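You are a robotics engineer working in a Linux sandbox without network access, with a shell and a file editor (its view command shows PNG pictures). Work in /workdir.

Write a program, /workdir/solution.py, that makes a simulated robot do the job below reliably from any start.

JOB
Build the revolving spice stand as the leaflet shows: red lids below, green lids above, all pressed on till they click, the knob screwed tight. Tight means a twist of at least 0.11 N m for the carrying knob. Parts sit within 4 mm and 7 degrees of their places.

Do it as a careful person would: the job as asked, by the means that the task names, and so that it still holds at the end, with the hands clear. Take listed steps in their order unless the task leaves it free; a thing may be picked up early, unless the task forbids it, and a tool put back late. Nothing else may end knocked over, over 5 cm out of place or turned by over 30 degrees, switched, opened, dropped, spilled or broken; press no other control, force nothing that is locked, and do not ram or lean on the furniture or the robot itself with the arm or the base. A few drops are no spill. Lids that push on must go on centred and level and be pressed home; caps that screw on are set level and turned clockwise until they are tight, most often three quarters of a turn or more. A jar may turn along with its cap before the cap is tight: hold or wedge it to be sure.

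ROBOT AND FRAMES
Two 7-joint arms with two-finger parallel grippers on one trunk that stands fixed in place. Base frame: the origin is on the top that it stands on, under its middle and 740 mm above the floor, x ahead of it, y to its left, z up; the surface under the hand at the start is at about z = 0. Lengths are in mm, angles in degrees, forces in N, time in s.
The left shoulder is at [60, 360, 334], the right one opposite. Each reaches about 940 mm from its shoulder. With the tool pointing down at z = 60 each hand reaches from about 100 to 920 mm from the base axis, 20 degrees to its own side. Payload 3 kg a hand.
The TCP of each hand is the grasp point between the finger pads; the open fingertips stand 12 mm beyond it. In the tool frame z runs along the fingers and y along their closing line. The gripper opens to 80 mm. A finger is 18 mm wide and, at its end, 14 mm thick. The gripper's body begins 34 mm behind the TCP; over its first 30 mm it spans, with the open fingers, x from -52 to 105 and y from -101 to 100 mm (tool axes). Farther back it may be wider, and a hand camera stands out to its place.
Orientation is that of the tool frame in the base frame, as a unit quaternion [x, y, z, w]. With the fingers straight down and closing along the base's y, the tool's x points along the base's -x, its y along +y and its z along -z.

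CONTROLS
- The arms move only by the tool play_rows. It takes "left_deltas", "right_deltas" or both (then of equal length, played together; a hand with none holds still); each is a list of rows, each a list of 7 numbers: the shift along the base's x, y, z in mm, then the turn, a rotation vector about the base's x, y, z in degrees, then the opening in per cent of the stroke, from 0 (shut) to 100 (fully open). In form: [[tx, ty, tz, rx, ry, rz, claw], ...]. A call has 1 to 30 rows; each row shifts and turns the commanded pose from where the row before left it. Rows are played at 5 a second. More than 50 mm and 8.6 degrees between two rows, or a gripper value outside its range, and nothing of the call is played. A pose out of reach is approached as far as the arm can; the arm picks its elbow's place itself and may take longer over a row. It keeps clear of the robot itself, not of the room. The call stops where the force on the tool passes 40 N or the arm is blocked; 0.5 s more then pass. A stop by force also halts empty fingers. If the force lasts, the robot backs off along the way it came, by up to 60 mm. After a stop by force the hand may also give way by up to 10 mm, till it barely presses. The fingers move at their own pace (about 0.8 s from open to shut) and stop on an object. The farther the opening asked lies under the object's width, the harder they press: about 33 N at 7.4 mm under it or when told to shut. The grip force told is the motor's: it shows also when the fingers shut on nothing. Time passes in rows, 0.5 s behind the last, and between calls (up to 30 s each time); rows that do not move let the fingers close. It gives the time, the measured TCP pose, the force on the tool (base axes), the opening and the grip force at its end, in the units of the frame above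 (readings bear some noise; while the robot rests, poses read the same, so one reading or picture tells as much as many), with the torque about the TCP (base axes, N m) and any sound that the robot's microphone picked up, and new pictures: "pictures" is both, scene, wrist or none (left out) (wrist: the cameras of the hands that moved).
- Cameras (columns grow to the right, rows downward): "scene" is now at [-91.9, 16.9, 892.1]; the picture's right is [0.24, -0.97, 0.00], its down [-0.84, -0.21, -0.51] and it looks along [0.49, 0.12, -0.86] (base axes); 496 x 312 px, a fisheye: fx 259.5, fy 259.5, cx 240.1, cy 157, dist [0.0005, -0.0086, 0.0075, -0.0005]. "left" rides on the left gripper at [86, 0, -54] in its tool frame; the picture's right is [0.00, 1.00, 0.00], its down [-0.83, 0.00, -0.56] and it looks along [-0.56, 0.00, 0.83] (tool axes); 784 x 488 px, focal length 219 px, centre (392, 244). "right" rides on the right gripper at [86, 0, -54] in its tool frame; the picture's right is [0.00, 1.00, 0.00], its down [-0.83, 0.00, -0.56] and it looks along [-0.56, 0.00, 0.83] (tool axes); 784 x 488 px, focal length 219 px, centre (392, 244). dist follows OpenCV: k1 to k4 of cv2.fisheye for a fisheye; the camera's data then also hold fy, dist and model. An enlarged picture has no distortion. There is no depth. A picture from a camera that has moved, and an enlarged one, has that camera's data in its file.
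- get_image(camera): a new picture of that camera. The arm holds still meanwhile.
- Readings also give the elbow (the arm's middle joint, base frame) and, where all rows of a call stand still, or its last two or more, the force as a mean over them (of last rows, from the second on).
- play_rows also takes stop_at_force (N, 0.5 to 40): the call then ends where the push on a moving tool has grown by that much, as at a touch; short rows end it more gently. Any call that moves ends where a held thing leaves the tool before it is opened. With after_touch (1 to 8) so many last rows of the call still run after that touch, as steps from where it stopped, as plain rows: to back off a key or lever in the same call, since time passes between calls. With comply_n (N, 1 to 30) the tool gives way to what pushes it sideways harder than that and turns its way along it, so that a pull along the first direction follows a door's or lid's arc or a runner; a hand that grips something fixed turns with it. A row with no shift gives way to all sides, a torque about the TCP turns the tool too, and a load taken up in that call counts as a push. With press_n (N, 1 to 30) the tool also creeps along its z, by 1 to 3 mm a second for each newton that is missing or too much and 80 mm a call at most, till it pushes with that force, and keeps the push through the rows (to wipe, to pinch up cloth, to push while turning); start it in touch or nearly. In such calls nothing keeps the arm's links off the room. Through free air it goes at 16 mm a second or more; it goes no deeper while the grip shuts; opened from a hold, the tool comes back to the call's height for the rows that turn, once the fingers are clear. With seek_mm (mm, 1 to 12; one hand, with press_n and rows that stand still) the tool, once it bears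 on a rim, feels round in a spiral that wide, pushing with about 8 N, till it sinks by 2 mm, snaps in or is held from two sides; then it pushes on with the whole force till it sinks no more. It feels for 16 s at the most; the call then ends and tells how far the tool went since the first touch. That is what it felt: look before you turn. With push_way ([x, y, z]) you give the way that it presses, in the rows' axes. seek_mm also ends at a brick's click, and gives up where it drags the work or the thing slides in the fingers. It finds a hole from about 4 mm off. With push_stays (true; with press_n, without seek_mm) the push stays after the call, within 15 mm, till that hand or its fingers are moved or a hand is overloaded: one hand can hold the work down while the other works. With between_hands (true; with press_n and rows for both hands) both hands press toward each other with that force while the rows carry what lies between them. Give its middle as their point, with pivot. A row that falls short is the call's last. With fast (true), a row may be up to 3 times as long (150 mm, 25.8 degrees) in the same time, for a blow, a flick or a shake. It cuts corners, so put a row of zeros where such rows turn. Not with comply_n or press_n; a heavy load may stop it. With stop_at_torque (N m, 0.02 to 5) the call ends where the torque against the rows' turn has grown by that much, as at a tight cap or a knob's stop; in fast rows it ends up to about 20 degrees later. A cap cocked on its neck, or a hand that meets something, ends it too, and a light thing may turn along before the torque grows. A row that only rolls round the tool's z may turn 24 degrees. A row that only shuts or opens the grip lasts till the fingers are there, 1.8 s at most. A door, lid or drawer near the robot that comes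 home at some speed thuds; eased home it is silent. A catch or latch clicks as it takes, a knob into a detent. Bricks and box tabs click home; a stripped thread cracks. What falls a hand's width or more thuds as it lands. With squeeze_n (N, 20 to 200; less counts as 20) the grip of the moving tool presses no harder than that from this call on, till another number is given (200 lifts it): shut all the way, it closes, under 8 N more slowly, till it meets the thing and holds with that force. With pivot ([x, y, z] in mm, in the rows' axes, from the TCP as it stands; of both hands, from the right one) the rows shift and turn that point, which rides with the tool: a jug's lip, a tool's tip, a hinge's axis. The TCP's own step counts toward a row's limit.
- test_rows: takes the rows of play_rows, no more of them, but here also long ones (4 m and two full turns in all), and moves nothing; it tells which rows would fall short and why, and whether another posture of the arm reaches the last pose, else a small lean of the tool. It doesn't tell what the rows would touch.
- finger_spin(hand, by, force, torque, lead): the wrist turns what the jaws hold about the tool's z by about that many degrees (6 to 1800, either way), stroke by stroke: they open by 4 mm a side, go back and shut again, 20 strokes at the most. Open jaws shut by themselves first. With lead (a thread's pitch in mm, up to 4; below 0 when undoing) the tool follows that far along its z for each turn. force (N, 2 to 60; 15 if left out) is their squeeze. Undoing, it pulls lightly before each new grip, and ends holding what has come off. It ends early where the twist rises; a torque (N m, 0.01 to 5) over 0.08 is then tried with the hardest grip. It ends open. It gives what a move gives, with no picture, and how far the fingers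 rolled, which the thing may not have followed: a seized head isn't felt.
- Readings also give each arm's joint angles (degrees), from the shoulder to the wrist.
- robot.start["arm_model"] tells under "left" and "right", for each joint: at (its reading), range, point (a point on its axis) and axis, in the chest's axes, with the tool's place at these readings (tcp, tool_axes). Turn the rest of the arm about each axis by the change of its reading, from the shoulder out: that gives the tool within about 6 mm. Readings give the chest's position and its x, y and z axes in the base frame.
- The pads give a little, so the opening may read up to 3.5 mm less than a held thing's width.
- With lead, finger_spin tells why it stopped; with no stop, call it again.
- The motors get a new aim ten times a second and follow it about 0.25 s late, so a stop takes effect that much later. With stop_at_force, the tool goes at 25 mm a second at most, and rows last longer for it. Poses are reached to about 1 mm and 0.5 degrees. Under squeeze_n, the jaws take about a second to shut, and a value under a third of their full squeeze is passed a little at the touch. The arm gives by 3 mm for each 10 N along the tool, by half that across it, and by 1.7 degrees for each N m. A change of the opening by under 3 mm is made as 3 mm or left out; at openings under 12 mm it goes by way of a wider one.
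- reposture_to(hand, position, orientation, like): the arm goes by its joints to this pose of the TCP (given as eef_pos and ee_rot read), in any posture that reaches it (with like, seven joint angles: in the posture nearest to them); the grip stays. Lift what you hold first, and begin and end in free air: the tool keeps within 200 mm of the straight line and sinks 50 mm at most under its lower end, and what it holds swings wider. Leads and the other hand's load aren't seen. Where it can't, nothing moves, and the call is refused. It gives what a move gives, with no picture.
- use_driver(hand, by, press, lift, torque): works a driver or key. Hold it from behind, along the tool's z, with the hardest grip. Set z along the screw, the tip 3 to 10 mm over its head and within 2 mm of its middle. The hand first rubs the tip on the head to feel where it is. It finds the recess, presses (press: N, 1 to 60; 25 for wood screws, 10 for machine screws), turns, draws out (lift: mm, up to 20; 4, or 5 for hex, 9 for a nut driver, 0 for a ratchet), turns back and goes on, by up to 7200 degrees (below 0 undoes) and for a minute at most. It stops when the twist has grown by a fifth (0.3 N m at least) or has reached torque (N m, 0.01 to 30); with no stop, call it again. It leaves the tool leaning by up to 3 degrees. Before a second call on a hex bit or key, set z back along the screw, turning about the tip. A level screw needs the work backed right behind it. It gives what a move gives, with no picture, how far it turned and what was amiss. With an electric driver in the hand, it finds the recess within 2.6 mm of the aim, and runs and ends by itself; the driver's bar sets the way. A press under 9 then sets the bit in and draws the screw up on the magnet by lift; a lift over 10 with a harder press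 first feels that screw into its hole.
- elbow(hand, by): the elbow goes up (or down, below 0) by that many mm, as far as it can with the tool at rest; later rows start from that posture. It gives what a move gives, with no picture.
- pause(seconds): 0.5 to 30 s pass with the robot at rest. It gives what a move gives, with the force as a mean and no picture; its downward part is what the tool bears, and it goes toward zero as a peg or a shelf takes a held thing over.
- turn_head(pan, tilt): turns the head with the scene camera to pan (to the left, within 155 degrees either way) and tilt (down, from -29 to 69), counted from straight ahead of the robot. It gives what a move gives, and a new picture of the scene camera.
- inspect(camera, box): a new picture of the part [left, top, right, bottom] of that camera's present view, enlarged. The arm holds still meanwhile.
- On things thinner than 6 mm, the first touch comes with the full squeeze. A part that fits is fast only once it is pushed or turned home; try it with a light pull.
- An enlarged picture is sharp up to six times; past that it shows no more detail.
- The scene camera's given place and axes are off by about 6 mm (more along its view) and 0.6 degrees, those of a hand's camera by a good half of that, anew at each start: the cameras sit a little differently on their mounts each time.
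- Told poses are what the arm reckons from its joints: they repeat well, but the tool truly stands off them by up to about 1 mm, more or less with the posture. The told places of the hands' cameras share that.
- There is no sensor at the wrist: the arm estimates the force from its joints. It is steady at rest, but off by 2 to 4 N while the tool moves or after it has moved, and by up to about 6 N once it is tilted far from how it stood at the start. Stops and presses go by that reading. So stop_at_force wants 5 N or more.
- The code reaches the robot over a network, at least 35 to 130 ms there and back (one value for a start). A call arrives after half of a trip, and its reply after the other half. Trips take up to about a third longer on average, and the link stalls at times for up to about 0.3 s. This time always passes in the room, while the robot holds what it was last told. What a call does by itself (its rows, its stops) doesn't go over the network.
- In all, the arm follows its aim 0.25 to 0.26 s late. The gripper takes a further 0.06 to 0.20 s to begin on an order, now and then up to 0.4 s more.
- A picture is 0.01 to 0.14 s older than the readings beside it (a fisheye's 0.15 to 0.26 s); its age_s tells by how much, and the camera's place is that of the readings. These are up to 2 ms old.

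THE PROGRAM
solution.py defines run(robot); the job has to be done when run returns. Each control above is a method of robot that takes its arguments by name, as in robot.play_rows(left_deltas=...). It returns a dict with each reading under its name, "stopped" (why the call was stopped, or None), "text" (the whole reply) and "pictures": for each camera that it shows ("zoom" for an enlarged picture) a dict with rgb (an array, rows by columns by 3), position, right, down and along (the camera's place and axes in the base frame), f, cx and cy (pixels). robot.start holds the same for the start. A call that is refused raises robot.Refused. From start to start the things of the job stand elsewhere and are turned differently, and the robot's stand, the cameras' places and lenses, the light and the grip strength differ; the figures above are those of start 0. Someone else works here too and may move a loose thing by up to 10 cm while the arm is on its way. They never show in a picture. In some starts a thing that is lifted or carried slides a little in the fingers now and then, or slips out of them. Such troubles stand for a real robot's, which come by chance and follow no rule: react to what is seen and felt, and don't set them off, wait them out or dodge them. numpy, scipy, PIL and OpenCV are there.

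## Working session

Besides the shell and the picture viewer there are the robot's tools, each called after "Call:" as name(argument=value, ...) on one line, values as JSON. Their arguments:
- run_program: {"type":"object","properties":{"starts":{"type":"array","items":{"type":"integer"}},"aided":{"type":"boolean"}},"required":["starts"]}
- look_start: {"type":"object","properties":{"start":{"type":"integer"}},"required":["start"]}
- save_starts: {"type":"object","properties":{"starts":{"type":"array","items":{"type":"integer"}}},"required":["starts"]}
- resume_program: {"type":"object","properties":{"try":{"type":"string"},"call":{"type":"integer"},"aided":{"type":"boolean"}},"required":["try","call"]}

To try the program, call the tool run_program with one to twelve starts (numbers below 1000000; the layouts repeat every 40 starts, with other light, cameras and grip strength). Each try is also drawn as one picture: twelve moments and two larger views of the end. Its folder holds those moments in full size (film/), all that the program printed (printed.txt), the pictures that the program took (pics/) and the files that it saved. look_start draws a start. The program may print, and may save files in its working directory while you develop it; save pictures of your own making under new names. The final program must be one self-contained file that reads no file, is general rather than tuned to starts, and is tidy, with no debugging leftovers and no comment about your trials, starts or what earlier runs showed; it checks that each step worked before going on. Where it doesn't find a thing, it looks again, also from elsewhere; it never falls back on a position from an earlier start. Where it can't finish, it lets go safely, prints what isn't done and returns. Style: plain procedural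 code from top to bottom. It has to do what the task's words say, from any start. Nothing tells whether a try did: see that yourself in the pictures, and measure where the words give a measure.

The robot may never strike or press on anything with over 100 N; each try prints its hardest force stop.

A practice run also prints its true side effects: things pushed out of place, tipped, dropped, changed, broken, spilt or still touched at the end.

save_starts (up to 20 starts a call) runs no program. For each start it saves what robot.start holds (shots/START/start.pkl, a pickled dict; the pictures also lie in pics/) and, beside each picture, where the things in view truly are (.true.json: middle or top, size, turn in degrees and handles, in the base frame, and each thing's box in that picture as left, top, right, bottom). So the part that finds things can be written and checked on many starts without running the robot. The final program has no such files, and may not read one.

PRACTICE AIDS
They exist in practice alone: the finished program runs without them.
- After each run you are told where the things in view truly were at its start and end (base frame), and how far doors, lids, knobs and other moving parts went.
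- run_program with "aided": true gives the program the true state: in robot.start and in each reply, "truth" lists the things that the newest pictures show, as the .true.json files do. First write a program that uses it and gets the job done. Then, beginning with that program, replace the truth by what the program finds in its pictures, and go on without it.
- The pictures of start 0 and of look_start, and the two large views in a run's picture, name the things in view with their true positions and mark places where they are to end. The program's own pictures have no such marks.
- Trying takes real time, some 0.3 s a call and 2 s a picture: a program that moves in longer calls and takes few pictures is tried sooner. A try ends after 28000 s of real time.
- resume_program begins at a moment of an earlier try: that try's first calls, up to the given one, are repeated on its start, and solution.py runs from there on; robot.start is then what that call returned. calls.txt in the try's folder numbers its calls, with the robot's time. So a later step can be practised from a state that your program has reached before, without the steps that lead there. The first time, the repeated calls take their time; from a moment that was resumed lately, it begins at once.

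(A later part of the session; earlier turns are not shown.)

```bash
cd /workdir && cat src/60_handling.py
```

```text
# ------------------------------------------------------ taking and carrying

TILTS = (0, 15, -15, 30, -30, 38, 46, 54, 65)
SLANTS = (-45, 70, 62, -52, 82, 89, -86, -65, 115, 135, -110)
THREADED = ('carousel', 'spacer', 'knob')
MIDDLE = np.array([400.0, 0.0, 0.0])
MEETING = np.array([500.0, 0.0, 400.0])

# Where the fingers take a part: its width there, their height on it, and how far
# they stay off its axis when it lies.
GRIP = {'knob': (31.5, 69, 1.3), 'jar': (44, 46, 4), 'spacer': (24, 67, 6.5),
        'red lid': (45.6, 16.5, 5), 'green lid': (45.6, 16.5, 5)}
BY_ENDS = {'jar': 13, 'spacer': 6}


def grip_at(x, z, yaw, tilt, width, play=8.0):
    """The tool's pose in a part's frame, the width that it grips, and how much wider it opens on each side."""
    return {'p': np.array([x, 0, z]), 'R': pointing(yaw, tilt), 'tilt': tilt, 'width': width, 'play': play}


def grip_by_ends(kind, tilt, roll):
    """A grip along the axis of a lying part."""
    R = about(2, tilt) @ about(1, 90) @ about(2, roll)
    return {'p': HEIGHT[kind] / 2 * UP - BY_ENDS[kind] * R[:, 2], 'R': R,
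            'tilt': 95 + abs(tilt + 1) + roll / 180, 'width': HEIGHT[kind], 'play': (STROKE - HEIGHT[kind]) / 2}


def grips(part, goal):
    """The ways to hold a part that is to go to a goal, the better ones first."""
    kind = part['kind']
    tilts = TILTS if 'tier' not in goal else TILTS[:1 if kind == 'knob' else 3 if kind in THREADED else 5]
    if kind == 'carousel' and goal.get('tier') == 0:
        return [grip_at(CUP_CIRCLE, 17.3 + abs(tilt) / 8, yaw, tilt, 2 * CUP_OUTSIDE, 4)
                for tilt in tilts for yaw in (180 + 35, 180 - 35)]
    if kind == 'carousel':
        return [grip_at(0, 24, 45, tilt, 2 * HUB, 5) for tilt in tilts]
    width, z, off = GRIP[kind]
    if attitude(part) == LYING:
        z = min(z, HEIGHT[kind] - 12) if kind in THREADED else z
        found = [grip_at(-off, z, 180 * (tilt > 0), tilt, width) for tilt in SLANTS]
        return found + [grip_by_ends(kind, tilt, roll) for tilt in (0, 30, -30) for roll in (90, -90) if kind in BY_ENDS]
    found = [grip_at(0, z, 0, tilt, width) for tilt in tilts]
    if kind.endswith('lid'):
        lowest = [max(1.7 + level(abs(tilt)) @ [12, 9, 0], 4 + level(tilt) @ [-42, 52, 0]) for tilt in tilts]
        found = [grip_at(0, z, 0, tilt, width) for z, tilt in zip(lowest, tilts) if z < 22]
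    if attitude(part) == INVERTED:
        over = about(0, 180)
        return [{**grip, 'p': HEIGHT[kind] * UP + over @ grip['p'], 'R': over @ grip['R']} for grip in found]
    return found


def alike(part):
    """The turns about its axis that leave a part as good as it was."""
    if part['kind'] == 'carousel' and part.get('tier') != 0:
        return range(0, 360, 90)
    return (0, 12, -12) if attitude(part) == LYING and 'fallen' not in part else range(0, 360, 15)


def clear_height(part):
    """How far over its place a part is held while the hand looks."""
    if 'tier' not in part:
        return 75.0
    if part['kind'] in THREADED:
        return ROD_TOP + 30 - part['p'][2]
    return 85.0 if part['kind'] == 'jar' else 60.0


def stances(hand, part, grip, cloud):
    """The tool poses that hold a part in its place and can be reached from above, the best first."""
    found = []
    gap, over = grip['width'] + 2 * grip['play'], clear_height(part)
    close_by = cloud[(abs(cloud - part['p'])[:, :2] < 260).all(1)]
    for turn in alike(part):
        frame = part['R'] @ about(2, turn)
        p, R = part['p'] + frame @ grip['p'], frame @ grip['R']
        tips = p[2] + 12 * R[2, 2] - 9 * abs(R[2, 0]) - (gap / 2 + 14) * abs(R[2, 1])
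        drop = np.clip(max(3 - p[2] - (HAND_CORNERS @ R[2]).min(), -tips), 0, part.get('may drop', 0))
        upward = 'tier' in part or lean(-R[:, 2]) < 35
        way = -R[:, 2] if 'fallen' in part else UP if upward else unit(0.3 * UP - R[:, 2])
        p, top = p + drop * UP, p + over * way
        if part['kind'] == 'spacer' and 'tier' in part:
            p[2] = ROD_TOP - 29
        ends = [posture(hand, end, R) for end in (p, top)] if R[2, 2] < 0 and tips + drop > -4 else [None]
        if any(q is None for q in ends) or abs(ends[0] - ends[1]).max() > 70:
            continue
        room = 20
        for at in np.linspace(p, top, int(over / 30) + 2):
            room = min(room, hand_gap(at, R, gap, close_by)) if room > 2 else room
        if room > 2:
            room = min(room, *(arm_gap(hand, q, cloud) - 3 - 22 * ramp(abs(q[5]), 35, 10) for q in ends))
        if room > 2:
            spare = min(np.minimum(q - JOINT_RANGE[:, 0], JOINT_RANGE[:, 1] - q).min() for q in ends)
            merit = 4 * np.log(room) + 0.15 * min(spare, 30) - 0.01 * abs(ends[0][6] + 45) - 0.5 * drop
            merit += min(tips + drop, 0) - 10 * abs(R[2, 1])
            found.append({'p': p, 'R': R, 'over': top, 'way': way, 'drop': drop, 'merit': merit})
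    return sorted(found, key=lambda stance: -stance['merit'])


def barred(hand, part, grip):
    """Whether the robot has already found no way to this grip."""
    return any((hand, grip['tilt']) == (other, tilt) and apart(middle_of(part), spot) < 15
               for other, tilt, spot in state['no way'])


def best_plan(parts, goal):
    """The best way to bring one of the parts to a goal with one hand, or None."""
    best = {'merit': -np.inf}
    everything, puts = obstacles(), {}
    for rank in range(len(SLANTS) + 6):
        for part in parts:
            for grip in grips(part, goal)[rank:rank + 1]:
                for hand in SIDE:
                    key = hand, rank, attitude(part)
                    if key not in puts:
                        puts[key] = stances(hand, goal, grip, everything)
                    awkward = abs(grip['tilt']) * (1 if attitude(part) == INVERTED else 0.25)
                    merit = puts[key][0]['merit'] - awkward if puts[key] else -np.inf
                    hopeless = merit + 15.5 <= best['merit'] or barred(hand, part, grip)
                    takes = [] if hopeless else stances(hand, part, grip, obstacles(part))
                    if takes and merit + takes[0]['merit'] > best['merit']:
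                        best = {'hand': hand, 'part': part, 'grip': grip, 'merit': merit + takes[0]['merit']}
        if best['merit'] > 21 and rank % 2 == 0:
            break
    return best if 'hand' in best else None


def hover(hand, part, grip, cloud):
    """Goes over a part's place, turned so that the hand can come down there. Gives that stance, or None."""
    for stance in stances(hand, part, grip, cloud)[:6]:
        if travel(hand, stance['over'], stance['R'], [(stance['p'], stance['R'])]):
            state['way'][hand] = stance['way']
            return stance
    return None


def locate(hand, part):
    """Fits a loose part anew from where the hand is."""
    how = attitude(part)
    angles = range(-45, 45, 3) if part['kind'] == 'carousel' else range(-9, 10, 3) if how == LYING else [0]
    guesses = swung(part, angles, pivot=middle_of(part))
    picture = picture_of(hand, part, 15)
    seen = fit(picture, part, ON_TABLE, 12, guesses)
    if seen['match'] < 0.4:
        raise Failed(f"the {part['kind']} is not where it was")
    part.update(right_way(picture, {**seen, 'R': seen['R'] if len(guesses) > 1 else part['R']}))
    if attitude(part) != how:
        raise Blocked(f"the {part['kind']} is the other way up")


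def refine(hand, part):
    """Sharpens the pose of a fallen part, if its edges show well enough."""
    picture = picture_of(hand, part, 15)
    guesses = [guess for one in swung(part, (0, -6, 6), part['R'][:, 0], middle_of(part))
               for guess in swung(one, (0, -6, 6), part['R'][:, 1], middle_of(part))]
    seen = fit(picture, part, ANYHOW, 5, guesses)
    if seen['match'] > 0.65:
        part.update(right_way(picture, seen))


def check_still(hand, part, in_full_view):
    """Makes sure that a part has stayed where the hand is going."""
    seen = inspect_part(hand, part, ON_TABLE, 8)
    shifted = apart(middle_of(seen), middle_of(part)) > 5.5
    if (shifted or seen['match'] < 0.25) if in_full_view else (shifted and seen['match'] > 0.5):
        raise Failed(f"the {part['kind']} has moved")


def lower(hand, by, force):
    """Goes down that far or until it touches, then eases off. Gives what the robot told of the push."""
    told = rise(hand, -by, 5, may_stop=True, stop_at_force=force)['text']
    pressing = pose(hand)[0][2] - state['aim'][hand][0][2]
    if pressing > 2.5:
        rise(hand, pressing, may_stop=True)
    return told


def open_for(hand, grip):
    state['grip'][hand], state['gap'][hand] = grip, grip['width'] + 2 * grip['play']


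def close_on(hand, part):
    jaws(hand, 0)
    if not -5 < opening(hand) - state['grip'][hand]['width'] < 2:
        raise Failed(f"the fingers did not close on the {part['kind']}")
    take_up(hand, part)


def pick(hand, part, grip):
    """Grips a part and lifts it."""
    park(OTHER[hand])
    open_for(hand, grip)
    takes = []
    for _ in range(3):
        stance = None if takes else hover(hand, part, grip, obstacles(part))
        if stance:
            (refine if 'fallen' in part else locate)(hand, part)
            takes = [take for take in stances(hand, part, grip, obstacles(part))
                     if np.linalg.norm(turn_of(take['R'] @ stance['R'].T)) < 12]
    if not takes:
        state['no way'].append((hand, grip['tilt'], middle_of(part)))
        raise Blocked(f"the {hand} hand finds no way to the {part['kind']}")
    take = takes[0]
    glide(hand, take['p'] + 45 * take['way'], take['R'])
    check_still(hand, part, in_full_view='fallen' not in part)
    glide(hand, take['p'], step=15, may_stop=True, stop_at_force=9)
    if np.linalg.norm(pose(hand)[0] - take['p']) > 8:
        state['no way'].append((hand, grip['tilt'], middle_of(part)))
        raise Failed(f"the fingers met something at the {part['kind']}")
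    check_still(hand, part, in_full_view=False)
    close_on(hand, part)
    state['loose'] = [other for other in state['loose'] if other is not part]
    rise(hand, 10)
    glide(hand, take['over'], step=20)


def check_load(hand):
    """Looks how the part really sits in the fingers, unless it points at the camera, which hides its tilt."""
    p, R = pose(hand)
    load = carried(hand)
    if abs(unit(p + R @ MOUNT - middle_of(load)) @ load['R'][:, 2]) > 0.96:
        return
    picture = picture_of(hand, load, 13)
    best = fit(picture, load, IN_HAND, 0.3, frame=R)
    spun = swung(load, range(-12, 13, 2) if load['kind'] == 'carousel' else [0], load['R'][:, 2], p)
    for search, tipped, enough in ((6, 4, 0.45), (12, 24, 0.55)):
        guesses = [guess for one in spun for guess in swung(one, range(-tipped, tipped + 1, 2), R[:, 1], p)]
        seen = fit(picture, load, IN_HAND, search, guesses, R)
        best = seen if seen['match'] > max(best['match'] + 0.08, enough) else best
    if best['match'] > 0.45:
        take_up(hand, best)


def check_grip(hand):
    """Makes sure that the part has not slid too far in the fingers to be fitted."""
    check_load(hand)
    load, grip = state['load'][hand], state['grip'][hand]
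    aside = abs(np.linalg.norm((load['p'] @ load['R'])[:2]) - grip['p'][0])
    tipped = lean(grip['R'] @ load['R'][:, 2])
    if max(1.6 * aside, tipped) > (4 if load['kind'] == 'knob' else 10):
        raise Failed(f"the {load['kind']} has slid in the fingers")


def line_up(hand, p, axis=UP, step=20.0):
    """Sets the held part's axis and brings the middle of its underside to p."""
    load, R = state['load'][hand], state['aim'][hand][1]
    R = turned(np.degrees(np.cross(R @ load['R'][:, 2], axis))) @ R
    glide(hand, p - R @ load['p'], R, step)


def let_go(hand, by=75.0):
    """Opens the fingers and draws the hand back the way it came."""
    state['load'][hand] = None
    jaws(hand, state['grip'][hand]['width'] + 2 * state['grip'][hand]['play'])
    glide(hand, state['aim'][hand][0] + by * state['way'][hand], step=20)


def handy(part, cloud):
    """Whether a part can be taken from straight above."""
    return any(stances(hand, part, grips(part, part)[0], cloud) for hand in SIDE)


def free_places(part):
    """Places on the table with room all round a part, the handiest first. A lying part is to stand if it can."""
    spots = GRID[74:215:8, 60:475:8].reshape(-1, 3)
    cloud = obstacles(part)
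    room = cKDTree(cloud[:, :2]).query(spots[:, :2])[0]
    merit = np.minimum(room, 110) - 0.1 * np.linalg.norm(spots - MIDDLE, axis=1)
    chosen = []
    for i in np.argsort(-merit):
        if room[i] > RADIUS[part['kind']] + 20 and all(apart(spots[i], c) > 70 for c in chosen + [part['p']]):
            chosen.append(spots[i])
    chosen = sorted(chosen[:12], key=lambda spot: not handy(resting(part['kind'], spot), cloud))
    ways = [(STANDING, 0), (INVERTED, 0)] + [(LYING, yaw) for yaw in range(0, 360, 60)]
    ways = [way for way in ways if 'fallen' in part or way[0] in (attitude(part), attitude(part) // 2 * 2)]
    return [{**resting(part['kind'], spot, *way), 'may drop': 16} for way in ways for spot in chosen[:8]]


def put_down(hand, places):
    """Sets the held part on the first of the places that the hand can reach."""
    for place in places:
        stance = hover(hand, place, state['grip'][hand], obstacles())
        if stance:
            check_load(hand)
            line_up(hand, place['p'] + (stance['drop'] + 30) * UP, place['R'][:, 2])
            lower(hand, 30 if stance['drop'] else 32, 6)
            let_go(hand)
            state['loose'].append({**place, 'may drop': 0, 'moved': True})
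            return
    raise Failed(f'the {hand} hand finds no place to put its load down')


def turn_over(hand):
    """Passes a part that is held on its head to the other hand, which sets it down the right way up."""
    other, across = OTHER[hand], level(-90.0 * SIDE[hand])
    upright = resting(state['load'][hand]['kind'], MEETING * [1, 1, 0])
    grip = grips(upright, upright)[0]
    if not travel(hand, MEETING, np.stack([UP, np.cross(across, UP), across], 1)):
        raise Failed(f'the {hand} hand finds no way to the {other} one')
    state['way'].update({hand: -across, other: across})
    check_load(hand)
    part = carried(hand)
    p = part['p'] + grip['p'][2] * part['R'][:, 2]
    R = np.stack([level(180.0), np.cross(level(180.0), across), -across], 1)
    open_for(other, grip)
    if not travel(other, p + 70 * across, R, [(p, R)]):
        raise Failed(f'the {other} hand finds no way to the {hand} one')
    glide(other, p, step=15, stop_at_force=9)
    close_on(other, part)
    let_go(hand, 70)
    park(hand)
    put_down(other, free_places(upright))


def can_grip(part, cloud):
    return any(stances(hand, part, grip, cloud) for grip in grips(part, part) for hand in SIDE)


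def move_aside(part):
    """Sets a part in a free place, rightly up if it can. Tells whether it did."""
    places = free_places(part) if can_grip(part, obstacles(part)) else []
    for i, place in enumerate(places):
        plan = best_plan([part], place)
        if plan:
            pick(plan['hand'], part, plan['grip'])
            if attitude(part) == INVERTED and plan['grip']['tilt'] == 0:
                turn_over(plan['hand'])
            else:
                put_down(plan['hand'], places[i:])
            return True
    return False


def hemmed_in(part):
    """Whether the stand will have grown into the way of the hands by the time that a part is due."""
    if 'hemmed in' not in part:
        height = 103 if part['kind'] in ('carousel', 'red lid', 'spacer') else 203
        stand = state['axis'] + np.concatenate([column(84, 0, height), column(10, 0, ROD_TOP)])
        part['hemmed in'] = not can_grip(part, np.concatenate([OWN, state['furniture'], stand]))
    return part['hemmed in']
```

```bash
cd /workdir && cat src/70_steps.py src/80_begin.py; cat build.sh
```

```text
# -------------------------------------------------------- building the stand

ORDER = (('carousel', 0), ('jar', 0), ('red lid', 0), ('spacer', 0),
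         ('carousel', 1), ('jar', 1), ('green lid', 1), ('knob', 1))
TWIST, PITCH = 0.17, 1.25


def place_of(kind, tier, cup=None):
    """Where a part belongs on the stand as that stands now."""
    R = about(2, state['yaw'][tier])
    p = state['axis'] + (SEAT[kind] + TIER * tier) * UP + (0 if cup is None else R @ CUPS[cup])
    return {'kind': kind, 'tier': tier, 'cup': cup, 'p': p, 'R': R}


def name_of(place):
    return place['kind'], place['tier'], place['cup']


def renewed(place):
    return place_of(*name_of(place))


def open_places():
    """The places that are still empty, step by step of the leaflet."""
    filled = {name_of(part) for part in state['built']}
    steps = [[place_of(kind, tier, cup) for cup in ([None] if kind in THREADED else range(4))
              if (kind, tier, cup) not in filled] for kind, tier in ORDER]
    return [places for places in steps if places]


def sight_stand(hand):
    """Fits the stand anew by its highest carousel, or by its foot."""
    part = top_of_stand()
    bare = part['kind'] == 'foot'
    for search in (10, 30):
        guesses = swung(part, [0] if bare else range(-42, 45, 3))
        seen = inspect_part(hand, part, ON_TABLE if bare else ON_STAND, search, guesses)
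        if seen['match'] > 0.5:
            break
    if seen['match'] < 0.35:
        raise Failed('the stand is not where it was')
    state['axis'] = seen['p'] * [1, 1, 0]
    if not bare:
        state['yaw'][part['tier']:] = bearing(seen['R'][:, 0])
    state['built'] = [renewed(part) for part in state['built']]


def sight_rod(hand):
    """Brings the camera over the stand, clear of the held part, and gives the rod's axis."""
    p, R = state['aim'][hand]
    load = state['load'][hand]
    clear = max(72, load['p'][0] + RADIUS[load['kind']] + 25)
    travel(hand, p + (state['axis'] - p - R @ [clear, 0, MOUNT[2]]) * [1, 1, 0] + 10 * UP, R)
    sight_stand(hand)
    rod = inspect_part(hand, {'kind': 'rod', 'p': state['axis'], 'R': np.eye(3)}, (3, 3, 0.3, 0.001, 0.001, 0.001), 3)
    axis = rod['p'] * [1, 1, 0] if rod['match'] > 0.6 else state['axis']
    if not travel(hand, p, R):
        raise Failed(f'the {hand} hand finds no way back to the rod')
    return axis


def height_of(hand):
    return carried(hand)['p'][2]


def thread(hand):
    """Brings the bore of the held part over the end of the rod, and gives the rod's axis."""
    for _ in range(3):
        axis = sight_rod(hand)
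        check_grip(hand)
        inward = (pose(hand)[0] - carried(hand)['p']) * [1, 1, 0] / CUP_CIRCLE
        line_up(hand, axis + 0.5 * inward + (ROD_TOP + 4) * UP, unit(UP - 0.008 * inward))
        lower(hand, 13, 8)
        check_load(hand)
        if height_of(hand) < ROD_TOP - 3 and apart(carried(hand)['p'], axis) < 4:
            return axis
        rise(hand, 40, 20)
    raise Failed(f"the {carried(hand)['kind']} does not go onto the rod")


def slide_on(hand, goal):
    """Lowers a carousel or the spacer down the rod, as far as the rod's end lets the hand go."""
    axis = thread(hand)
    depth = goal['p'][2] - 1
    if apart(pose(hand)[0], goal['p']) < 20:
        depth = max(depth, height_of(hand) - pose(hand)[0][2] + ROD_TOP - 29)
    for _ in range(3):
        lower(hand, height_of(hand) - depth, 9)
        if height_of(hand) < depth + 6:
            break
        check_load(hand)
        line_up(hand, axis + (height_of(hand) + 1) * UP)
    if goal['kind'] == 'carousel':
        state['yaw'][goal['tier']:] = bearing(carried(hand)['R'][:, 0])
    let_go(hand, goal['p'][2] + clear_height(goal) - height_of(hand))


def seat_jar(hand, goal):
    for _ in range(3):
        sight_stand(hand)
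        check_grip(hand)
        seat = renewed(goal)['p']
        line_up(hand, seat + 84 * UP)
        lower(hand, 86, 6)
        if height_of(hand) < seat[2] + 4:
            return let_go(hand, 85)
        rise(hand, seat[2] + 85 - height_of(hand), 20)
    raise Failed('the jar does not go into its cup')


def press(hand, seat):
    """Presses a lid down in rising steps while it is near its seat. Tells whether it snapped."""
    for force in (6, 12, 20, 27, 33):
        if 'snap' in lower(hand, height_of(hand) - seat + 14, force):
            return True
        if abs(height_of(hand) - seat) > 5:
            break
    return False


def press_lid(hand, goal):
    for _ in range(3):
        sight_stand(hand)
        jar = inspect_part(hand, place_of('jar', goal['tier'], goal['cup']), ON_STAND, 5)
        if jar['match'] < 0.35:
            state['built'] = [part for part in state['built'] if name_of(part) != name_of(jar)]
            state['pending'] = jar
            raise Failed('a jar is not in its cup')
        check_grip(hand)
        line_up(hand, jar['p'] + 73 * jar['R'][:, 2], jar['R'][:, 2])
        if press(hand, goal['p'][2]):
            return let_go(hand, 60)
        rise(hand, goal['p'][2] + 60 - height_of(hand), 20)
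    raise Failed(f"the {goal['kind']} did not click")


def tighten(hand):
    """Spins the knob between the fingers until it twice stops them with its twist."""
    state['load'][hand] = None
    stops = 0
    for by in (1800, 360, 360, 360, 180, 180):
        reply = call('finger_spin', hand=hand, by=90 if stops else by, force=15, torque=TWIST, lead=PITCH)
        state['aim'][hand] = pose(hand)
        stops = stops + 1 if 'twist' in (reply['stopped'] or '') else 0
        if stops > 1 and reply['fingers rolled'] < 20:
            return let_go(hand, 60)
    raise Failed('the knob does not get tight')


def screw_on(hand, goal):
    thread(hand)
    tighten(hand)


def find_at(hand, goal, search=7):
    """Fits the part that belongs in a place."""
    guesses = {'carousel': swung(goal, range(-42, 45, 3)), 'knob': lifted(goal, range(0, 10, 3))}.get(goal['kind'])
    return inspect_part(hand, goal, UNBOUND, search, guesses)


def sits(seen, goal):
    """Whether a part is seen in its place. A jar has play in its cup, and its carousel rocks while half full."""
    miss, play = seen['p'] - goal['p'], 1.5 * (goal['kind'] == 'jar')
    near_enough = np.linalg.norm(miss) < 3.8 + play and abs(miss[2]) < 2 + play
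    return seen['match'] > 0.4 and near_enough and lean(seen['R'][:, 2]) < 5


def confirm(hand, goal):
    """Counts a part as built if the camera sees it in its place."""
    if not sits(find_at(hand, renewed(goal)), renewed(goal)):
        sight_stand(hand)
        if not sits(find_at(hand, renewed(goal)), renewed(goal)):
            raise Failed(f"the {goal['kind']} is not seen in its place")
    state['built'].append(renewed(goal))
    state['pending'] = None


def mount(hand, goal):
    """Brings the held part to its place and fixes it there."""
    kind = goal['kind']
    if not hover(hand, goal, state['grip'][hand], obstacles()):
        return put_down(hand, free_places(carried(hand)))
    state['pending'] = goal
    {'carousel': slide_on, 'spacer': slide_on, 'jar': seat_jar, 'knob': screw_on}.get(kind, press_lid)(hand, goal)
    confirm(hand, goal)


def add_part(places):
    """Fills one of the places, or makes way for that."""
    kind = places[0]['kind']
    parts = [part for part in state['loose'] if part['kind'] == kind]
    if not parts:
        raise Failed(f'no {kind} is to be seen')
    for part in state['loose']:
        if 'fallen' in part and (rescue(part) or drag(part) or take_jar_off(part)):
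            raise Failed(f"things were moved for a fallen {part['kind']}")
        if len(state['built']) < 16 and hemmed_in(part) and move_aside(part):
            return
    for goal in places:
        plan = best_plan([part for part in parts if attitude(part) == STANDING], goal)
        if plan:
            pick(plan['hand'], plan['part'], plan['grip'])
            return mount(plan['hand'], goal)
    make_way(parts)


def review(goal):
    """Looks whether a part has been left at the place where a trouble arose, and finishes it."""
    kind, grip = goal['kind'], grips(goal, goal)[0]
    for hand in sorted(SIDE, key=lambda hand: apart(shoulder(hand), goal['p']), reverse=state['surveys'] % 2 == 1):
        park(OTHER[hand])
        open_for(hand, grip)
        stance = hover(hand, goal, grip, obstacles())
        if stance:
            break
    else:
        return
    sight_stand(hand)
    goal = renewed(goal)
    seen = find_at(hand, goal, 10)
    centred = seen['match'] > 0.45 and apart(seen['p'], goal['p']) < 5 and lean(seen['R'][:, 2]) < 6
    if centred and (kind == 'knob' or kind.endswith('lid') and seen['p'][2] < goal['p'][2] + 7):
        glide(hand, seen['p'] + (grip['p'][2] + 40) * UP)
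        lower(hand, 40, 9)
        if kind == 'knob':
            tighten(hand)
        else:
            close_on(hand, seen)
            press(hand, goal['p'][2])
            let_go(hand, 60)
        confirm(hand, goal)
    elif sits(seen, goal):
        confirm(hand, goal)
    state['pending'] = None


# --------------------------------------------------------------- the whole

def begin(robot):
    state.update({
        'robot': robot, 'now': dict(robot.start), 'loose': [], 'built': [], 'pending': None, 'no way': [],
        'axis': np.zeros(3), 'yaw': np.zeros(2), 'walls': (900, -700, 800),
        'furniture': np.zeros((0, 3)), 'unknown': np.zeros((0, 3)),
        'surveys': 0, 'calibrated': [], 'camera fix': {hand: np.zeros(6) for hand in SIDE},
        'focal': {hand: robot.start['pictures'][hand]['f'] for hand in SIDE},
        'gap': dict.fromkeys(SIDE, STROKE), 'way': dict.fromkeys(SIDE, UP),
        'grip': dict.fromkeys(SIDE), 'load': dict.fromkeys(SIDE)})
    state['aim'] = {hand: pose(hand) for hand in SIDE}


def free_hands():
    """Sets down what the hands hold and draws them up."""
    for hand in sorted(SIDE, key=lambda hand: bool(state['load'][hand])):
        if state['load'][hand]:
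            park(OTHER[hand])
            rise(hand, max(0, 100 - pose(hand)[0][2]), 20, may_stop=True)
            put_down(hand, free_places(carried(hand)))
        elif state['grip'][hand] and pose(hand)[0][2] < 300:
            let_go(hand)
        state['grip'][hand] = None
        upright = posture(hand, *pose(hand))
        if upright is not None and abs(joints(hand) - upright)[2] > 8:
            reposture(hand, *pose(hand), upright)


def look_over():
    """Finds out where everything is and how far the stand is built."""
    shots = survey()
    if len(state['calibrated']) < 2:
        take_stock(shots, ['carousel'])
    for hand in reversed(SIDE):
        if hand not in state['calibrated']:
            calibrate(hand)
    take_stock(shots, COUNT)
    if state['pending']:
        review(renewed(state['pending']))
    find_fallen()


def build():
    """Looks the table over and goes on with the stand until it is whole."""
    free_hands()
    look_over()
    for _ in range(60):
        if not open_places():
            return
        try:
            add_part(open_places()[0])
        except Blocked as trouble:
            print(f'Planning anew: {trouble}.')
    raise Failed('the work does not get on')


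def run(robot):
    begin(robot)
    setbacks = []
    while setbacks.count(len(state['built'])) < 8:
        try:
            build()
            break
        except (Failed, robot.Refused) as trouble:
            print(f'Looking again: {trouble}.')
            setbacks.append(len(state['built']))
    try:
        free_hands()
        for hand in sorted(SIDE, key=lambda hand: pose(hand)[0][2]):
            park(hand)
    except (Failed, robot.Refused) as trouble:
        print(f'The hands are not clear: {trouble}.')
    missing = [place['kind'] for places in open_places() for place in places]
    print('Not done: ' + ', '.join(missing) + '.' if missing else 'The stand is built and its knob is tight.')
#!/bin/bash
# build.sh [experiment.py [state.pkl]]
cd /workdir
if [ -z "$1" ]; then cat src/*.py > solution.py; exit; fi
cat src/*.py dev/dbg.py > solution.py
if [ -n "$2" ]; then python3 -c "
import sys,base64,zlib
print('BLOB=%r'%base64.b64encode(zlib.compress(open('$2','rb').read())))" >> solution.py; fi
cat $1 >> solution.py
python3 -c "import ast;ast.parse(open('solution.py').read())"
```

```bash
cd /workdir && cat src/40_vision.py src/50_survey.py
```

```text
# ------------------------------------------------------------------ seeing

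MOUNT = np.array([86.0, 0.0, -54.0])
MOUNT_AXES = np.array([[0, -0.827, -0.562], [1, 0, 0], [0, -0.562, 0.827]])
ON_TABLE = (30, 30, 0.3, 0.02, 0.02, 30)
IN_HAND = (4, 0.7, 5, 1, 4, 3)
ON_STAND = (30, 30, 1, 0.5, 0.5, 30)
UNBOUND = (30, 30, 10, 2, 2, 30)
ANYHOW = (3, 3, 2, 5, 5, 5)


def corrected(hand, picture):
    """A picture with its camera's place put right and its colours as logarithms."""
    axes = np.stack([picture[k] for k in ('right', 'down', 'along')], 1)
    fix = state['camera fix'][hand]
    return {'eye': picture['position'] + axes @ fix[:3], 'axes': axes @ turned(fix[3:]),
            'f': picture['f'], 'middle': np.array([picture['cx'], picture['cy']]) - 0.5,
            'log': np.log(picture['rgb'].astype(np.float32) + 8)}


def project(picture, points):
    d = (points - picture['eye']) @ picture['axes']
    return picture['middle'] + picture['f'] * d[..., :2] / np.maximum(d[..., 2:], 1)


def sample(image, pixels):
    """Image values at the pixels; not a number outside it."""
    pixels = pixels.astype(np.float32)
    return cv2.remap(image, pixels[..., 0], pixels[..., 1], cv2.INTER_LINEAR, borderValue=(np.nan,) * 4)


def look(hand, points, margin):
    """An enlarged picture of these points and what lies within margin of them."""
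    p, R = pose(hand)
    fix = state['camera fix'][hand]
    axes = R @ MOUNT_AXES
    wide = {'eye': p + R @ MOUNT + axes @ fix[:3], 'axes': axes, 'f': state['focal'][hand],
            'middle': np.array([392.0, 244.0])}
    pixels = project(wide, (points[::3, None] + margin * 0.7 * CORNERS).reshape(-1, 3))
    low = np.clip(pixels.min(0), 0, [740, 450])
    high = np.clip(pixels.max(0), low + [40, 30], [784, 488])
    box = [int(v) for v in (*low, *high)]
    return corrected(hand, call('inspect', camera=hand, box=box)['pictures']['zoom'])


def rides_on(other, part):
    return part['kind'] == 'carousel' and other.get('cup') is not None and other['tier'] == part.get('tier')


def screens(hand, part):
    """What may hide a part from a hand's camera, as (p, R, cylinders)."""
    p, R = pose(hand)
    fingers = [(r, low, high, 0, s * (opening(hand) / 2 + y))
               for s in (1, -1) for r, low, high, y in ((12, -12, 13, 7), (16, -36, -12, 15))]
    others = [other for other in standing() + [carried(hand)]
              if other is not None and apart(other['p'], part['p']) < 200 and not rides_on(other, part)
              and not (other['kind'] == part['kind'] and np.linalg.norm(other['p'] - part['p']) < 20)
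              and not (part['kind'] == 'rod' and other['kind'] == 'foot')]
    return [(p, R, fingers)] + [(other['p'], other['R'], PIECES[other['kind']]) for other in others]


def own_screens(part):
    """The cylinders that move with a part and may hide some of it, a carousel's jars and lids included."""
    own = [(r - 1, low + 2.5, high - 2.5, x, y) for r, low, high, x, y in PIECES[part['kind']] if high > low + 5]
    for other in state['built']:
        if rides_on(other, part):
            x, y, z = (other['p'] - part['p']) @ part['R']
            own += [(r, z + low, z + high, x, y) for r, low, high, _, _ in PIECES[other['kind']]]
    return own


def hidden(eye, points, screens):
    """Which of the points lie behind a screen."""
    behind = np.zeros(len(points), bool)
    for p, R, cylinders in screens:
        ray = (points - eye) @ R
        last = 1 - 3 / np.linalg.norm(ray, axis=1)
        for radius, low, high, x, y in cylinders:
            start = (eye - p) @ R - [x, y, 0]
            enter, leave = np.sort(np.clip(([[low], [high]] - start[2]) / (ray[:, 2] + 1e-9), 0, last), 0)
            nearest = np.clip(-(ray[:, :2] @ start[:2]) / (np.square(ray[:, :2]).sum(1) + 1e-9), enter, leave)
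            behind |= (leave > enter) & (np.linalg.norm(start[:2] + nearest[:, None] * ray[:, :2], axis=1) < radius)
    return behind


def circle(radius, middle, angles, sign=1):
    """Edge points with their tangents; the brighter side lies inside for sign 1."""
    return np.hstack([radius * level(angles) + middle, sign * level(angles + 90)])


def silhouette(kind, eye):
    """Points and tangents of a part's outline for an eye in its own frame."""
    profile = np.array(PROFILE[kind], float)
    run = unit(np.diff(profile, axis=0))
    toward = bearing(eye)
    facing = profile[:-1, 0] * run[:, 1] + run[:, 0] * (eye[2] - profile[:-1, 1])
    seen = np.degrees(np.arccos(np.clip(facing / np.maximum(run[:, 1] * np.hypot(*eye[:2]), 1e-6), -1, 1)))
    spacing = np.clip(RADIUS[kind] / 20, 0.3, 2)
    found = []
    for j, (r, z) in enumerate(profile[:-1]):
        if run[j, 1] > 0.99 and 0 < seen[j] < 180:
            z_along = np.arange(z + 1, profile[j + 1, 1] - 0.5, spacing * 1.5)[:, None]
            for s in (1, -1):
                found.append(np.hstack([r * level(toward + s * seen[j]) + UP * z_along, s * UP + 0 * z_along]))
        if j and run[j - 1, 0] * run[j, 1] > run[j - 1, 1] * run[j, 0]:
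            angles = np.arange(-180, 180, np.degrees(spacing / r))
            below, above = abs(angles) < seen[j - 1], abs(angles) < seen[j]
            found.append(circle(r, z * UP, toward + angles[above & ~below]))
            found.append(circle(r, z * UP, toward + angles[below & ~above], -1))
    return found


def edges(kind, eye):
    """A part's outline and, for an eye above it or close to it, the edges on its top."""
    found = [] if kind == 'rod' else silhouette(kind, eye)
    if kind != 'jar' or eye[2] - HEIGHT[kind] > 0.5 * np.hypot(*eye[:2]) or np.linalg.norm(eye - 50 * UP) < 125:
        for radius, middle, reach, step, sign in MARKS.get(kind, ()):
            found.append(circle(radius, middle, bearing(eye) + np.arange(-reach, reach, float(step)), sign))
    return np.concatenate(found)


def outline(picture, kind, p, R):
    """A part's edge points, their pixels, and the image directions toward the darker side."""
    found = edges(kind, (picture['eye'] - p) @ R)
    in_view = ~hidden(picture['eye'], p + found[:, :3] @ R.T, picture['screens'] + [(p, R, picture['own'])])
    found = found[in_view] if in_view.sum() > 20 else found
    points = p + found[:, :3] @ R.T
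    pixels = project(picture, points)
    along = unit(project(picture, points + 0.1 * found[:, 3:] @ R.T) - pixels)
    return points, pixels, np.stack([-along[:, 1], along[:, 0]], 1)


def slopes(picture, kind, blur):
    """How steeply the part's tint changes across and down the picture, as the height of a step."""
    tint = cv2.GaussianBlur(picture['log'] @ np.float32(TINT[kind]), (0, 0), blur)
    return np.dstack(np.gradient(tint)[::-1]) * np.float32(2.5 * blur)


def step_at(slope, kind, pixels, normals):
    fall = -np.nan_to_num((sample(slope, pixels) * normals).sum(-1))
    return abs(fall) if kind == 'rod' else fall


def swung(part, angles, axis=UP, pivot=None):
    """The part, turned by each of the angles about an axis."""
    pivot = part['p'] if pivot is None else pivot
    return [{'p': pivot + T @ (part['p'] - pivot), 'R': T @ part['R']} for T in (turned(a * axis) for a in angles)]


def lifted(part, heights):
    return [{'p': part['p'] + height * UP, 'R': part['R']} for height in heights]


def fit(picture, part, freedom, search, guesses=None, frame=np.eye(3)):
    """Fits a part's edges to a picture. Gives the part as seen, with the share of edges that match.

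    It is first sought within search of each guess at its pose, then fitted finely;
    freedom tells how readily it is shifted and turned along the axes of frame.
    """
    kind = part['kind']
    scale = picture['f'] / np.linalg.norm(part['p'] + part['R'][:, 2] * HEIGHT[kind] * 0.8 - picture['eye'])
    pitch = np.clip(search / 10, 0.2, max(1.0, search / 30))
    slope = slopes(picture, kind, max(1.0, 0.6 * pitch * scale))
    line = np.arange(-search, search + 0.01, pitch)
    across = np.argsort(freedom[:3], kind='stable')[1:]
    shifts = np.stack(np.meshgrid(line, line), -1).reshape(-1, 2) @ frame[:, across].T
    best = -np.inf
    for guess in guesses or [part]:
        points, _, normals = outline(picture, kind, guess['p'], guess['R'])
        some = slice(None, None, len(points) // 150 + 1)
        steps = step_at(slope, kind, project(picture, points[some] + shifts[:, None]), normals[some])
        score = np.tanh(steps / 0.12).mean(1)
        if score.max() > best:
            best, p, R = score.max(), guess['p'] + shifts[score.argmax()], guess['R']

    slope = slopes(picture, kind, max(1.0, 0.2 * scale))
    p0, R0 = p, R
    for reach in (0.4, 0.3, 0.3) if kind == 'rod' else (2.0, 1.5, 1.0, 0.7, 0.7):
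        points, pixels, normals = outline(picture, kind, p, R)
        offsets = np.linspace(-1, 1, 25) * max(reach * scale, 2.0)
        steps = step_at(slope, kind, pixels[:, None] + normals[:, None] * offsets[:, None], normals[:, None])
        peak = (steps * np.exp(-np.linspace(-1, 1, 25) ** 2))[:, 1:-1].argmax(1) + 1
        before, top, after = (steps[np.arange(len(peak)), peak + i] for i in (-1, 0, 1))
        between_samples = np.clip(0.5 * (after - before) / np.maximum(2 * top - before - after, 1e-6), -1, 1)
        miss = (offsets[peak] + between_samples * (offsets[1] - offsets[0])) / scale
        strength = np.clip(top / 0.06 - 0.3, 0, 1) * (top >= np.maximum(before, after) * 0.98)
        pull = np.stack([((project(picture, points + 0.1 * e) - pixels) * normals).sum(1) for e in np.eye(3)], 1)
        pull /= 0.1 * scale
        J = np.hstack([pull @ frame, np.radians(np.cross(points - p, pull) @ frame)])
        done = np.concatenate([(p - p0) @ frame, turn_of(R @ R0.T) @ frame])
        prior, move = np.diag(1 / np.square(freedom)), np.zeros(6)
        for _ in range(4):
            weight = strength / (1 + ((miss - J @ move) / (0.25 * reach)) ** 2) * 2000 / len(miss)
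            move = np.linalg.solve(J.T @ (J * weight[:, None]) + prior, J.T @ (weight * miss) - prior @ done)
        p, R = p + frame @ move[:3], turned(frame @ move[3:]) @ R
    inside = ~np.isnan(sample(slope, pixels[None])[0, :, 0])
    match = (strength * (abs(miss - J @ move) < max(0.55 * reach, 0.8 / scale))).sum() / max(inside.sum(), 0.6 * len(miss))
    return {**part, 'p': p, 'R': R, 'match': match}


def right_way(picture, part):
    """The part as it is, or a lid end for end if the end in view shows it to be so."""
    eye = (picture['eye'] - middle_of(part)) @ part['R']
    if not part['kind'].endswith('lid') or abs(eye[2]) < 0.4 * np.linalg.norm(eye):
        return part
    end = middle_of(part) + np.sign(eye[2]) * part['R'][:, 2] * HEIGHT[part['kind']] / 2
    far_side = level(bearing(eye) + np.arange(120, 241, 10.0)) @ part['R'].T
    light = sample(picture['log'].max(2), project(picture, end + np.arange(14, 20.6, 0.5)[:, None, None] * far_side))
    hollow = np.median(np.nan_to_num(light[3:] - light[:-3]).max(0)) > 0.2
    if hollow == (eye[2] < 0):
        return part
    return {**part, 'p': 2 * middle_of(part) - part['p'], 'R': part['R'] @ about(0, 180)}


def picture_of(hand, part, margin):
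    outside = np.concatenate([column(*piece) for piece in PIECES[part['kind']] if piece[0] > 4 or part['kind'] == 'rod'])
    picture = look(hand, part['p'] + outside @ part['R'].T, margin)
    return {**picture, 'screens': screens(hand, part), 'own': own_screens(part)}


def inspect_part(hand, part, freedom, search, guesses=None, frame=np.eye(3)):
    return fit(picture_of(hand, part, search + 3), part, freedom, search, guesses, frame)


def calibrate(hand):
    """Finds how the camera really sits on the hand, from several views of one carousel."""
    carousels = [part for part in state['loose'] if part['kind'] == 'carousel']
    if not carousels:
        raise Failed('no carousel is to be seen')
    carousel = min(carousels, key=lambda part: abs(apart(part['p'], shoulder(hand)) - 480) + part['p'][0] / 2)
    park(OTHER[hand])
    marks = np.vstack([CUPS + CUP_RIM * UP, 30 * UP])
    heading = bearing(carousel['p'] - shoulder(hand))
    views = []
    for yaw, side in ((70, 60), (0, -70), (-70, 60), (-140, -60), (-35, 0), (35, 0)):
        R = pointing(heading + SIDE[hand] * yaw)
        for height in (170, 230, 300):
            p = carousel['p'] + R @ [20, side, -height] - [30, 0, 0]
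            if len(views) < 4 and travel(hand, p, R, margin=15):
                picture = picture_of(hand, carousel, 17)
                guesses = [guess for one in swung(carousel, (-3, 0, 3)) for guess in lifted(one, range(-12, 13, 3))]
                seen = fit(picture, carousel, UNBOUND, 14, guesses)
                if seen['match'] > 0.4:
                    eye, axes = picture['eye'], picture['axes']
                    views.append((eye, axes, (seen['p'] + marks @ seen['R'].T - eye) @ axes))
                break

    def misses(x):
        true = [x[6], x[7], 0] + marks @ about(2, x[8]).T
        apart_from_true = [eye + (x[:3] + local @ turned(x[3:6]).T) @ axes.T - true for eye, axes, local in views]
        return np.concatenate([np.ravel(apart_from_true), x[:3] * 0.15, x[3:6] * 1.5])

    if len(views) < 3:
        raise Failed(f'the {hand} camera did not see a carousel well enough')
    result = least_squares(misses, [0, 0, 0, 0, 0, 0, *carousel['p'][:2], bearing(carousel['R'][:, 0])])
    if abs(result.fun[:-6]).max() > 2:
        raise Failed(f'the views of the {hand} camera do not agree')
    state['camera fix'][hand] = state['camera fix'][hand] + result.x[:6]
    state['calibrated'].append(hand)




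# ------------------------------------------------------ surveying the table

CELL = 3.0
GRID = np.stack(np.meshgrid(np.arange(0, 900, CELL), np.arange(-801, 801, CELL), [0.0], indexing='ij'), -1)[:, :, 0]
VIEWPOINTS = ((330, 440, 30), (590, 440, 12), (600, 260, 12), (600, 70, 12), (310, 90, 30))


def shades(picture):
    """Redness, lightness and blueness against the table's; not a number where the hand is in view."""
    log = cv2.GaussianBlur(picture['log'], (0, 0), 0.7)
    image = np.dstack([log[..., 0] - log[..., 1], log.mean(2), log[..., 2] - log[..., 0]])
    v, u = np.indices(log.shape[:2])
    side = abs(u - 392)
    image[(v > 395) | ((v > 285) & (side > 55 + 0.3 * (v - 285)) & (side < 135 + 1.1 * (v - 285)))] = np.nan

    def terms(u, v):
        u, v = u / 392 - 1, v / 244 - 1
        return np.stack([1 + 0 * u, u, v, u * u, u * v, v * v], -1).astype(np.float32)

    pixels = project(picture, GRID[40:235:3, 65:470:3])
    values = sample(image, pixels)
    valid = ~np.isnan(values[..., 0])
    A, values = terms(*pixels[valid].T), values[valid]
    miss = values - np.median(values[GRID[40:235:3, 65:470:3, 0][valid] < 580], 0)
    for tolerance in (2.0, 1.5, 1.0):
        table = (abs(miss) < tolerance * np.array([0.025, 0.25, 0.035])).all(1)
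        field = np.linalg.solve(A[table].T @ A[table] + np.diag([0, 1, 1, 3, 3, 3]), A[table].T @ values[table])
        miss = values - A @ field
    return image - terms(u, v) @ field.astype(np.float32)


def top_views(pictures, *heights):
    """What the five steepest pictures show over every cell at each height."""
    views, slants = [], []
    for picture in pictures:
        view = np.array([sample(picture['shades'], project(picture, GRID + z * UP)) for z in heights])
        slant = np.linalg.norm((GRID - picture['eye'])[..., :2], axis=2) / picture['eye'][2]
        slant[np.isnan(view[..., 0]).any(0)] = 9
        view[:, slant > 1.3] = np.nan
        views.append(view)
        slants.append(slant)
    return np.take_along_axis(np.stack(views, 1), np.argsort(slants, axis=0)[None, :5, ..., None], 1)


def agreed(evidence):
    """The lower median of the views, where there are any."""
    count = (~np.isnan(evidence)).sum(0, keepdims=True)
    return np.nan_to_num(np.take_along_axis(np.sort(evidence, 0), np.maximum(count - 1, 0) // 2, 0)[0])


def ramp(value, zero, one):
    return np.clip((value - zero) / (one - zero), 0, 1)


def disc_mean(image, outer, inner=-1.0):
    n = int(outer / CELL) + 1
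    r = CELL * np.hypot(*np.mgrid[-n:n + 1, -n:n + 1])
    kernel = ((r <= outer) & (r > inner)).astype(np.float32)
    return cv2.filter2D(image.astype(np.float32), -1, kernel / kernel.sum())


def spot_score(sign, radius):
    """How much a sign fills a disc and not the ring round it."""
    return disc_mean(sign, radius) - disc_mean(sign, radius + 16, radius + 8)


def near(p, radius):
    return np.hypot(GRID[..., 0] - p[0], GRID[..., 1] - p[1]) < radius


def read_table(pictures):
    """Maps of the table: where it is covered, where by brown card, and how much each cell looks like each part."""
    for picture in pictures:
        picture['shades'] = shades(picture)
    views = top_views(pictures, 7, 35, 60, 70)
    red, light, blue = np.moveaxis(views[0], -1, 0)
    odd = np.maximum(ramp(abs(red), 0.05, 0.13), ramp(blue, 0.04, 0.12))
    bare = ndimage.binary_opening(ndimage.median_filter(np.nan_to_num(odd, nan=1).min(0), 3) < 0.5, iterations=2)
    labels = ndimage.label(bare)[0]
    bare = labels == np.bincount(labels[bare]).argmax()
    upright = views[:3, ..., 2].min(0)
    scores = {
        'foot': spot_score(agreed(ramp(blue, 0.1, 0.22) * ramp(-light, -0.3, 0)), 63),
        'carousel': spot_score(agreed(ramp(blue, 0.03, 0.1) * ramp(light, -0.3, 0)), 77),
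        'red lid': spot_score(agreed(ramp(red, 0.25, 0.5)), 20),
        'green lid': spot_score(agreed(ramp(-red, 0.15, 0.35)), 20),
        'knob': np.maximum(*(spot_score(agreed(ramp(view[..., 2], 0.1, 0.22) * ramp(-view[..., 1], 0.05, 0.3)), 13)
                             for view in views[::3])),
        'spacer': spot_score(agreed(ramp(views[3, ..., 1], 0.2, 0.7)), 11) * ramp(disc_mean(agreed(upright), 9), 0, 0.03),
        'jar': spot_score(agreed(ramp(upright, 0.02, 0.14)), 19),
    }
    if len(state['built']) > 1:
        scores['foot'] = spot_score(~bare & near(state['axis'], 190), 80)
    bulky = disc_mean(disc_mean(bare, 33) < 0.01, 39) > 0.001
    for kind, score in scores.items():
        score -= np.maximum(disc_mean(~bare, RADIUS[kind] + 26, RADIUS[kind] + 16) - 0.4, 0)
        score[bulky & (RADIUS[kind] < 30)] = 0
    scores['anything'] = disc_mean(~bare & ~bulky, 25)
    return {'bare': bare, 'card': agreed(red) > 0.1, 'scores': scores}


def furniture_of(maps, free):
    """Points on the carton and the leaning leaflet, which stand behind the parts."""
    blocked = ndimage.binary_opening(~maps['bare'] & free & (GRID[..., 0] > 520), np.ones((15, 15)))
    heights = np.zeros(blocked.shape)
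    labels, count = ndimage.label(blocked)
    for i in range(1, count + 1):
        piece = labels == i
        front = np.percentile(GRID[piece, 0], 0.5)
        slope = np.clip(15 + 1.9 * (GRID[piece, 0] - front), 0, 275)
        heights[piece] = 125 if maps['card'][piece].mean() > 0.4 else slope
    heights = ndimage.maximum_filter(heights, 3)[::3, ::3]
    solid = heights[..., None] > np.arange(0, 300, 12)
    i, j, k = np.nonzero(solid & ~ndimage.binary_erosion(solid, border_value=1))
    return GRID[3 * i, 3 * j] + 12 * (k[:, None] + 0.5) * UP


def table_area(bare):
    """The cells where a part may stand, and the back, right and left bounds of the room."""
    sides = GRID[0, bare[50:170].mean(0) > 0.5, 1]
    back = GRID[bare.sum(1) > 25, 0, 0].max()
    free = (GRID[..., 0] < back) & (GRID[..., 1] > sides.min() + 15) & (GRID[..., 1] < sides.max() - 25)
    free &= ~(near((45, 360), 100) | near((45, -360), 100) | near((0, 0), 65))
    return free, (back, sides.min(), sides.max() + 40)


def survey():
    """Pictures of the whole table from above, by both hands, from other places each time."""
    shots = []
    offset = 25 * level(120.0 * state['surveys']) * (state['surveys'] > 0)
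    state['surveys'] += 1
    for hand in SIDE:
        park(OTHER[hand])
        state['gap'][hand] = STROKE
        for x, y, tilt in VIEWPOINTS:
            if travel(hand, np.array([x, y * SIDE[hand], 370.0]) + offset, pointing(0, tilt), margin=15):
                shots.append((hand, call('get_image', camera=hand)['pictures'][hand]))
    return shots


def overlook(spot):
    """Brings a camera high over a spot, that of the hand already at work if it can. Gives the hand, or None."""
    R = pointing(0, 20)
    for hand in sorted(SIDE, key=lambda hand: pose(hand)[0][2]):
        inward, outward = unit([450, 150 * SIDE[hand], 0] - spot), unit((spot - shoulder(hand)) * [1, 1, 0])
        for shift in [far * inward for far in (0, 70, 140, 210)] + [140 * outward, 210 * outward, 300 * inward]:
            p = spot + shift + 330 * UP
            if posture(hand, p, R) is not None:
                park(OTHER[hand])
                if travel(hand, p, R, margin=25):
                    return hand
    return None


def recognise(hand, kind, spot):
    """The part near a spot as a close look shows it, whichever way up it is, with its match."""
    part = resting(kind, spot)
    picture = picture_of(hand, part, 15 if kind == 'carousel' else 60)
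    if kind == 'carousel':
        freedom = ON_TABLE if hand in state['calibrated'] else UNBOUND
        return fit(picture, part, freedom, 14, swung(part, range(-45, 45, 3)))
    fits = [fit(picture, part, ON_TABLE, 18)]
    if fits[0]['match'] < 0.75:
        part = resting(kind, spot, LYING)
        part = fit(picture, part, ON_TABLE, 30, swung(part, range(0, 360, 10), pivot=spot))
        fits += [fit(picture, part, ON_TABLE, 8, swung(part, range(end - 8, end + 9, 2), pivot=middle_of(part)))
                 for end in (0, 180)]
        fits += [fit(picture, resting(kind, spot, INVERTED), ON_TABLE, 18)] if kind == 'jar' else []
    return right_way(picture, max(fits, key=lambda seen: seen['match']))


def number_of(kind, trust=0.0):
    """How many parts of a kind have been seen with more than that trust."""
    return sum(part['kind'] == kind and part.get('trust', 1) > trust for part in standing())


def peak(score, free):
    cell = np.unravel_index(np.where(free, score, 0).argmax(), score.shape)
    return GRID[cell].copy(), score[cell] * free[cell]


def collect(kind, score, free):
    """Looks closely at the free peaks of a score for the missing parts of a kind, and takes their cells out of free."""
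    for _ in range(COUNT[kind] - number_of(kind, 0.75) + 3):
        spot, height = peak(score, free)
        if number_of(kind, 0.75) == COUNT[kind] or height < 0.22:
            return
        score = score * ~near(spot, RADIUS[kind] + 12)
        hand = overlook(spot)
        part = hand and recognise(hand, kind, spot)
        off = apart(middle_of(part), state['axis']) if part else 0
        if off < 76 or part['match'] < (0.6 if off < 115 and len(state['built']) > 1 else 0.36):
            continue
        if all(apart(middle_of(part), middle_of(other)) > 22 for other in state['loose']):
            state['loose'].append({**part, 'trust': part['match'] + height / 2})
            for end in (part['p'], middle_of(part), 2 * middle_of(part) - part['p']):
                free &= ~near(end, RADIUS[kind] + 8)


def take_stock(shots, kinds):
    """Notes where the stand, the loose parts of these kinds and the furniture are."""
    maps = read_table([corrected(*shot) for shot in shots])
    scores = maps['scores']
    free, state['walls'] = table_area(maps['bare'])
    spot, height = peak(scores['foot'], free)
    if height < 0.4:
        raise Failed('the stand is not to be seen')
    if len(state['built']) < 2 or apart(spot, state['axis']) > 15:
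        state['axis'] = spot
    state['built'] = [renewed(part) for part in state['built']] or [place_of('foot', 0)]
    free &= ~near(state['axis'], 84)

    for part in state['loose']:
        scores[part['kind']] += 0.25 * (near(middle_of(part), 8) & ~maps['bare'])
    state['loose'] = []
    for kind in kinds:
        collect(kind, scores[kind], free)
    for kind in list(kinds)[1:]:
        collect(kind, scores['anything'], free)
    for part in sorted(state['loose'], key=lambda part: part['trust']):
        if number_of(part['kind']) > COUNT[part['kind']]:
            state['loose'] = [other for other in state['loose'] if other is not part]
        else:
            free &= ~near(middle_of(part), RADIUS[part['kind']] + 25)
    unknown = GRID[::3, ::3][((scores['anything'] > 0.45) & free)[::3, ::3]]
    state['unknown'] = np.concatenate([unknown + z * UP for z in range(0, 71, 14)])
    state['furniture'] = furniture_of(maps, free)
```

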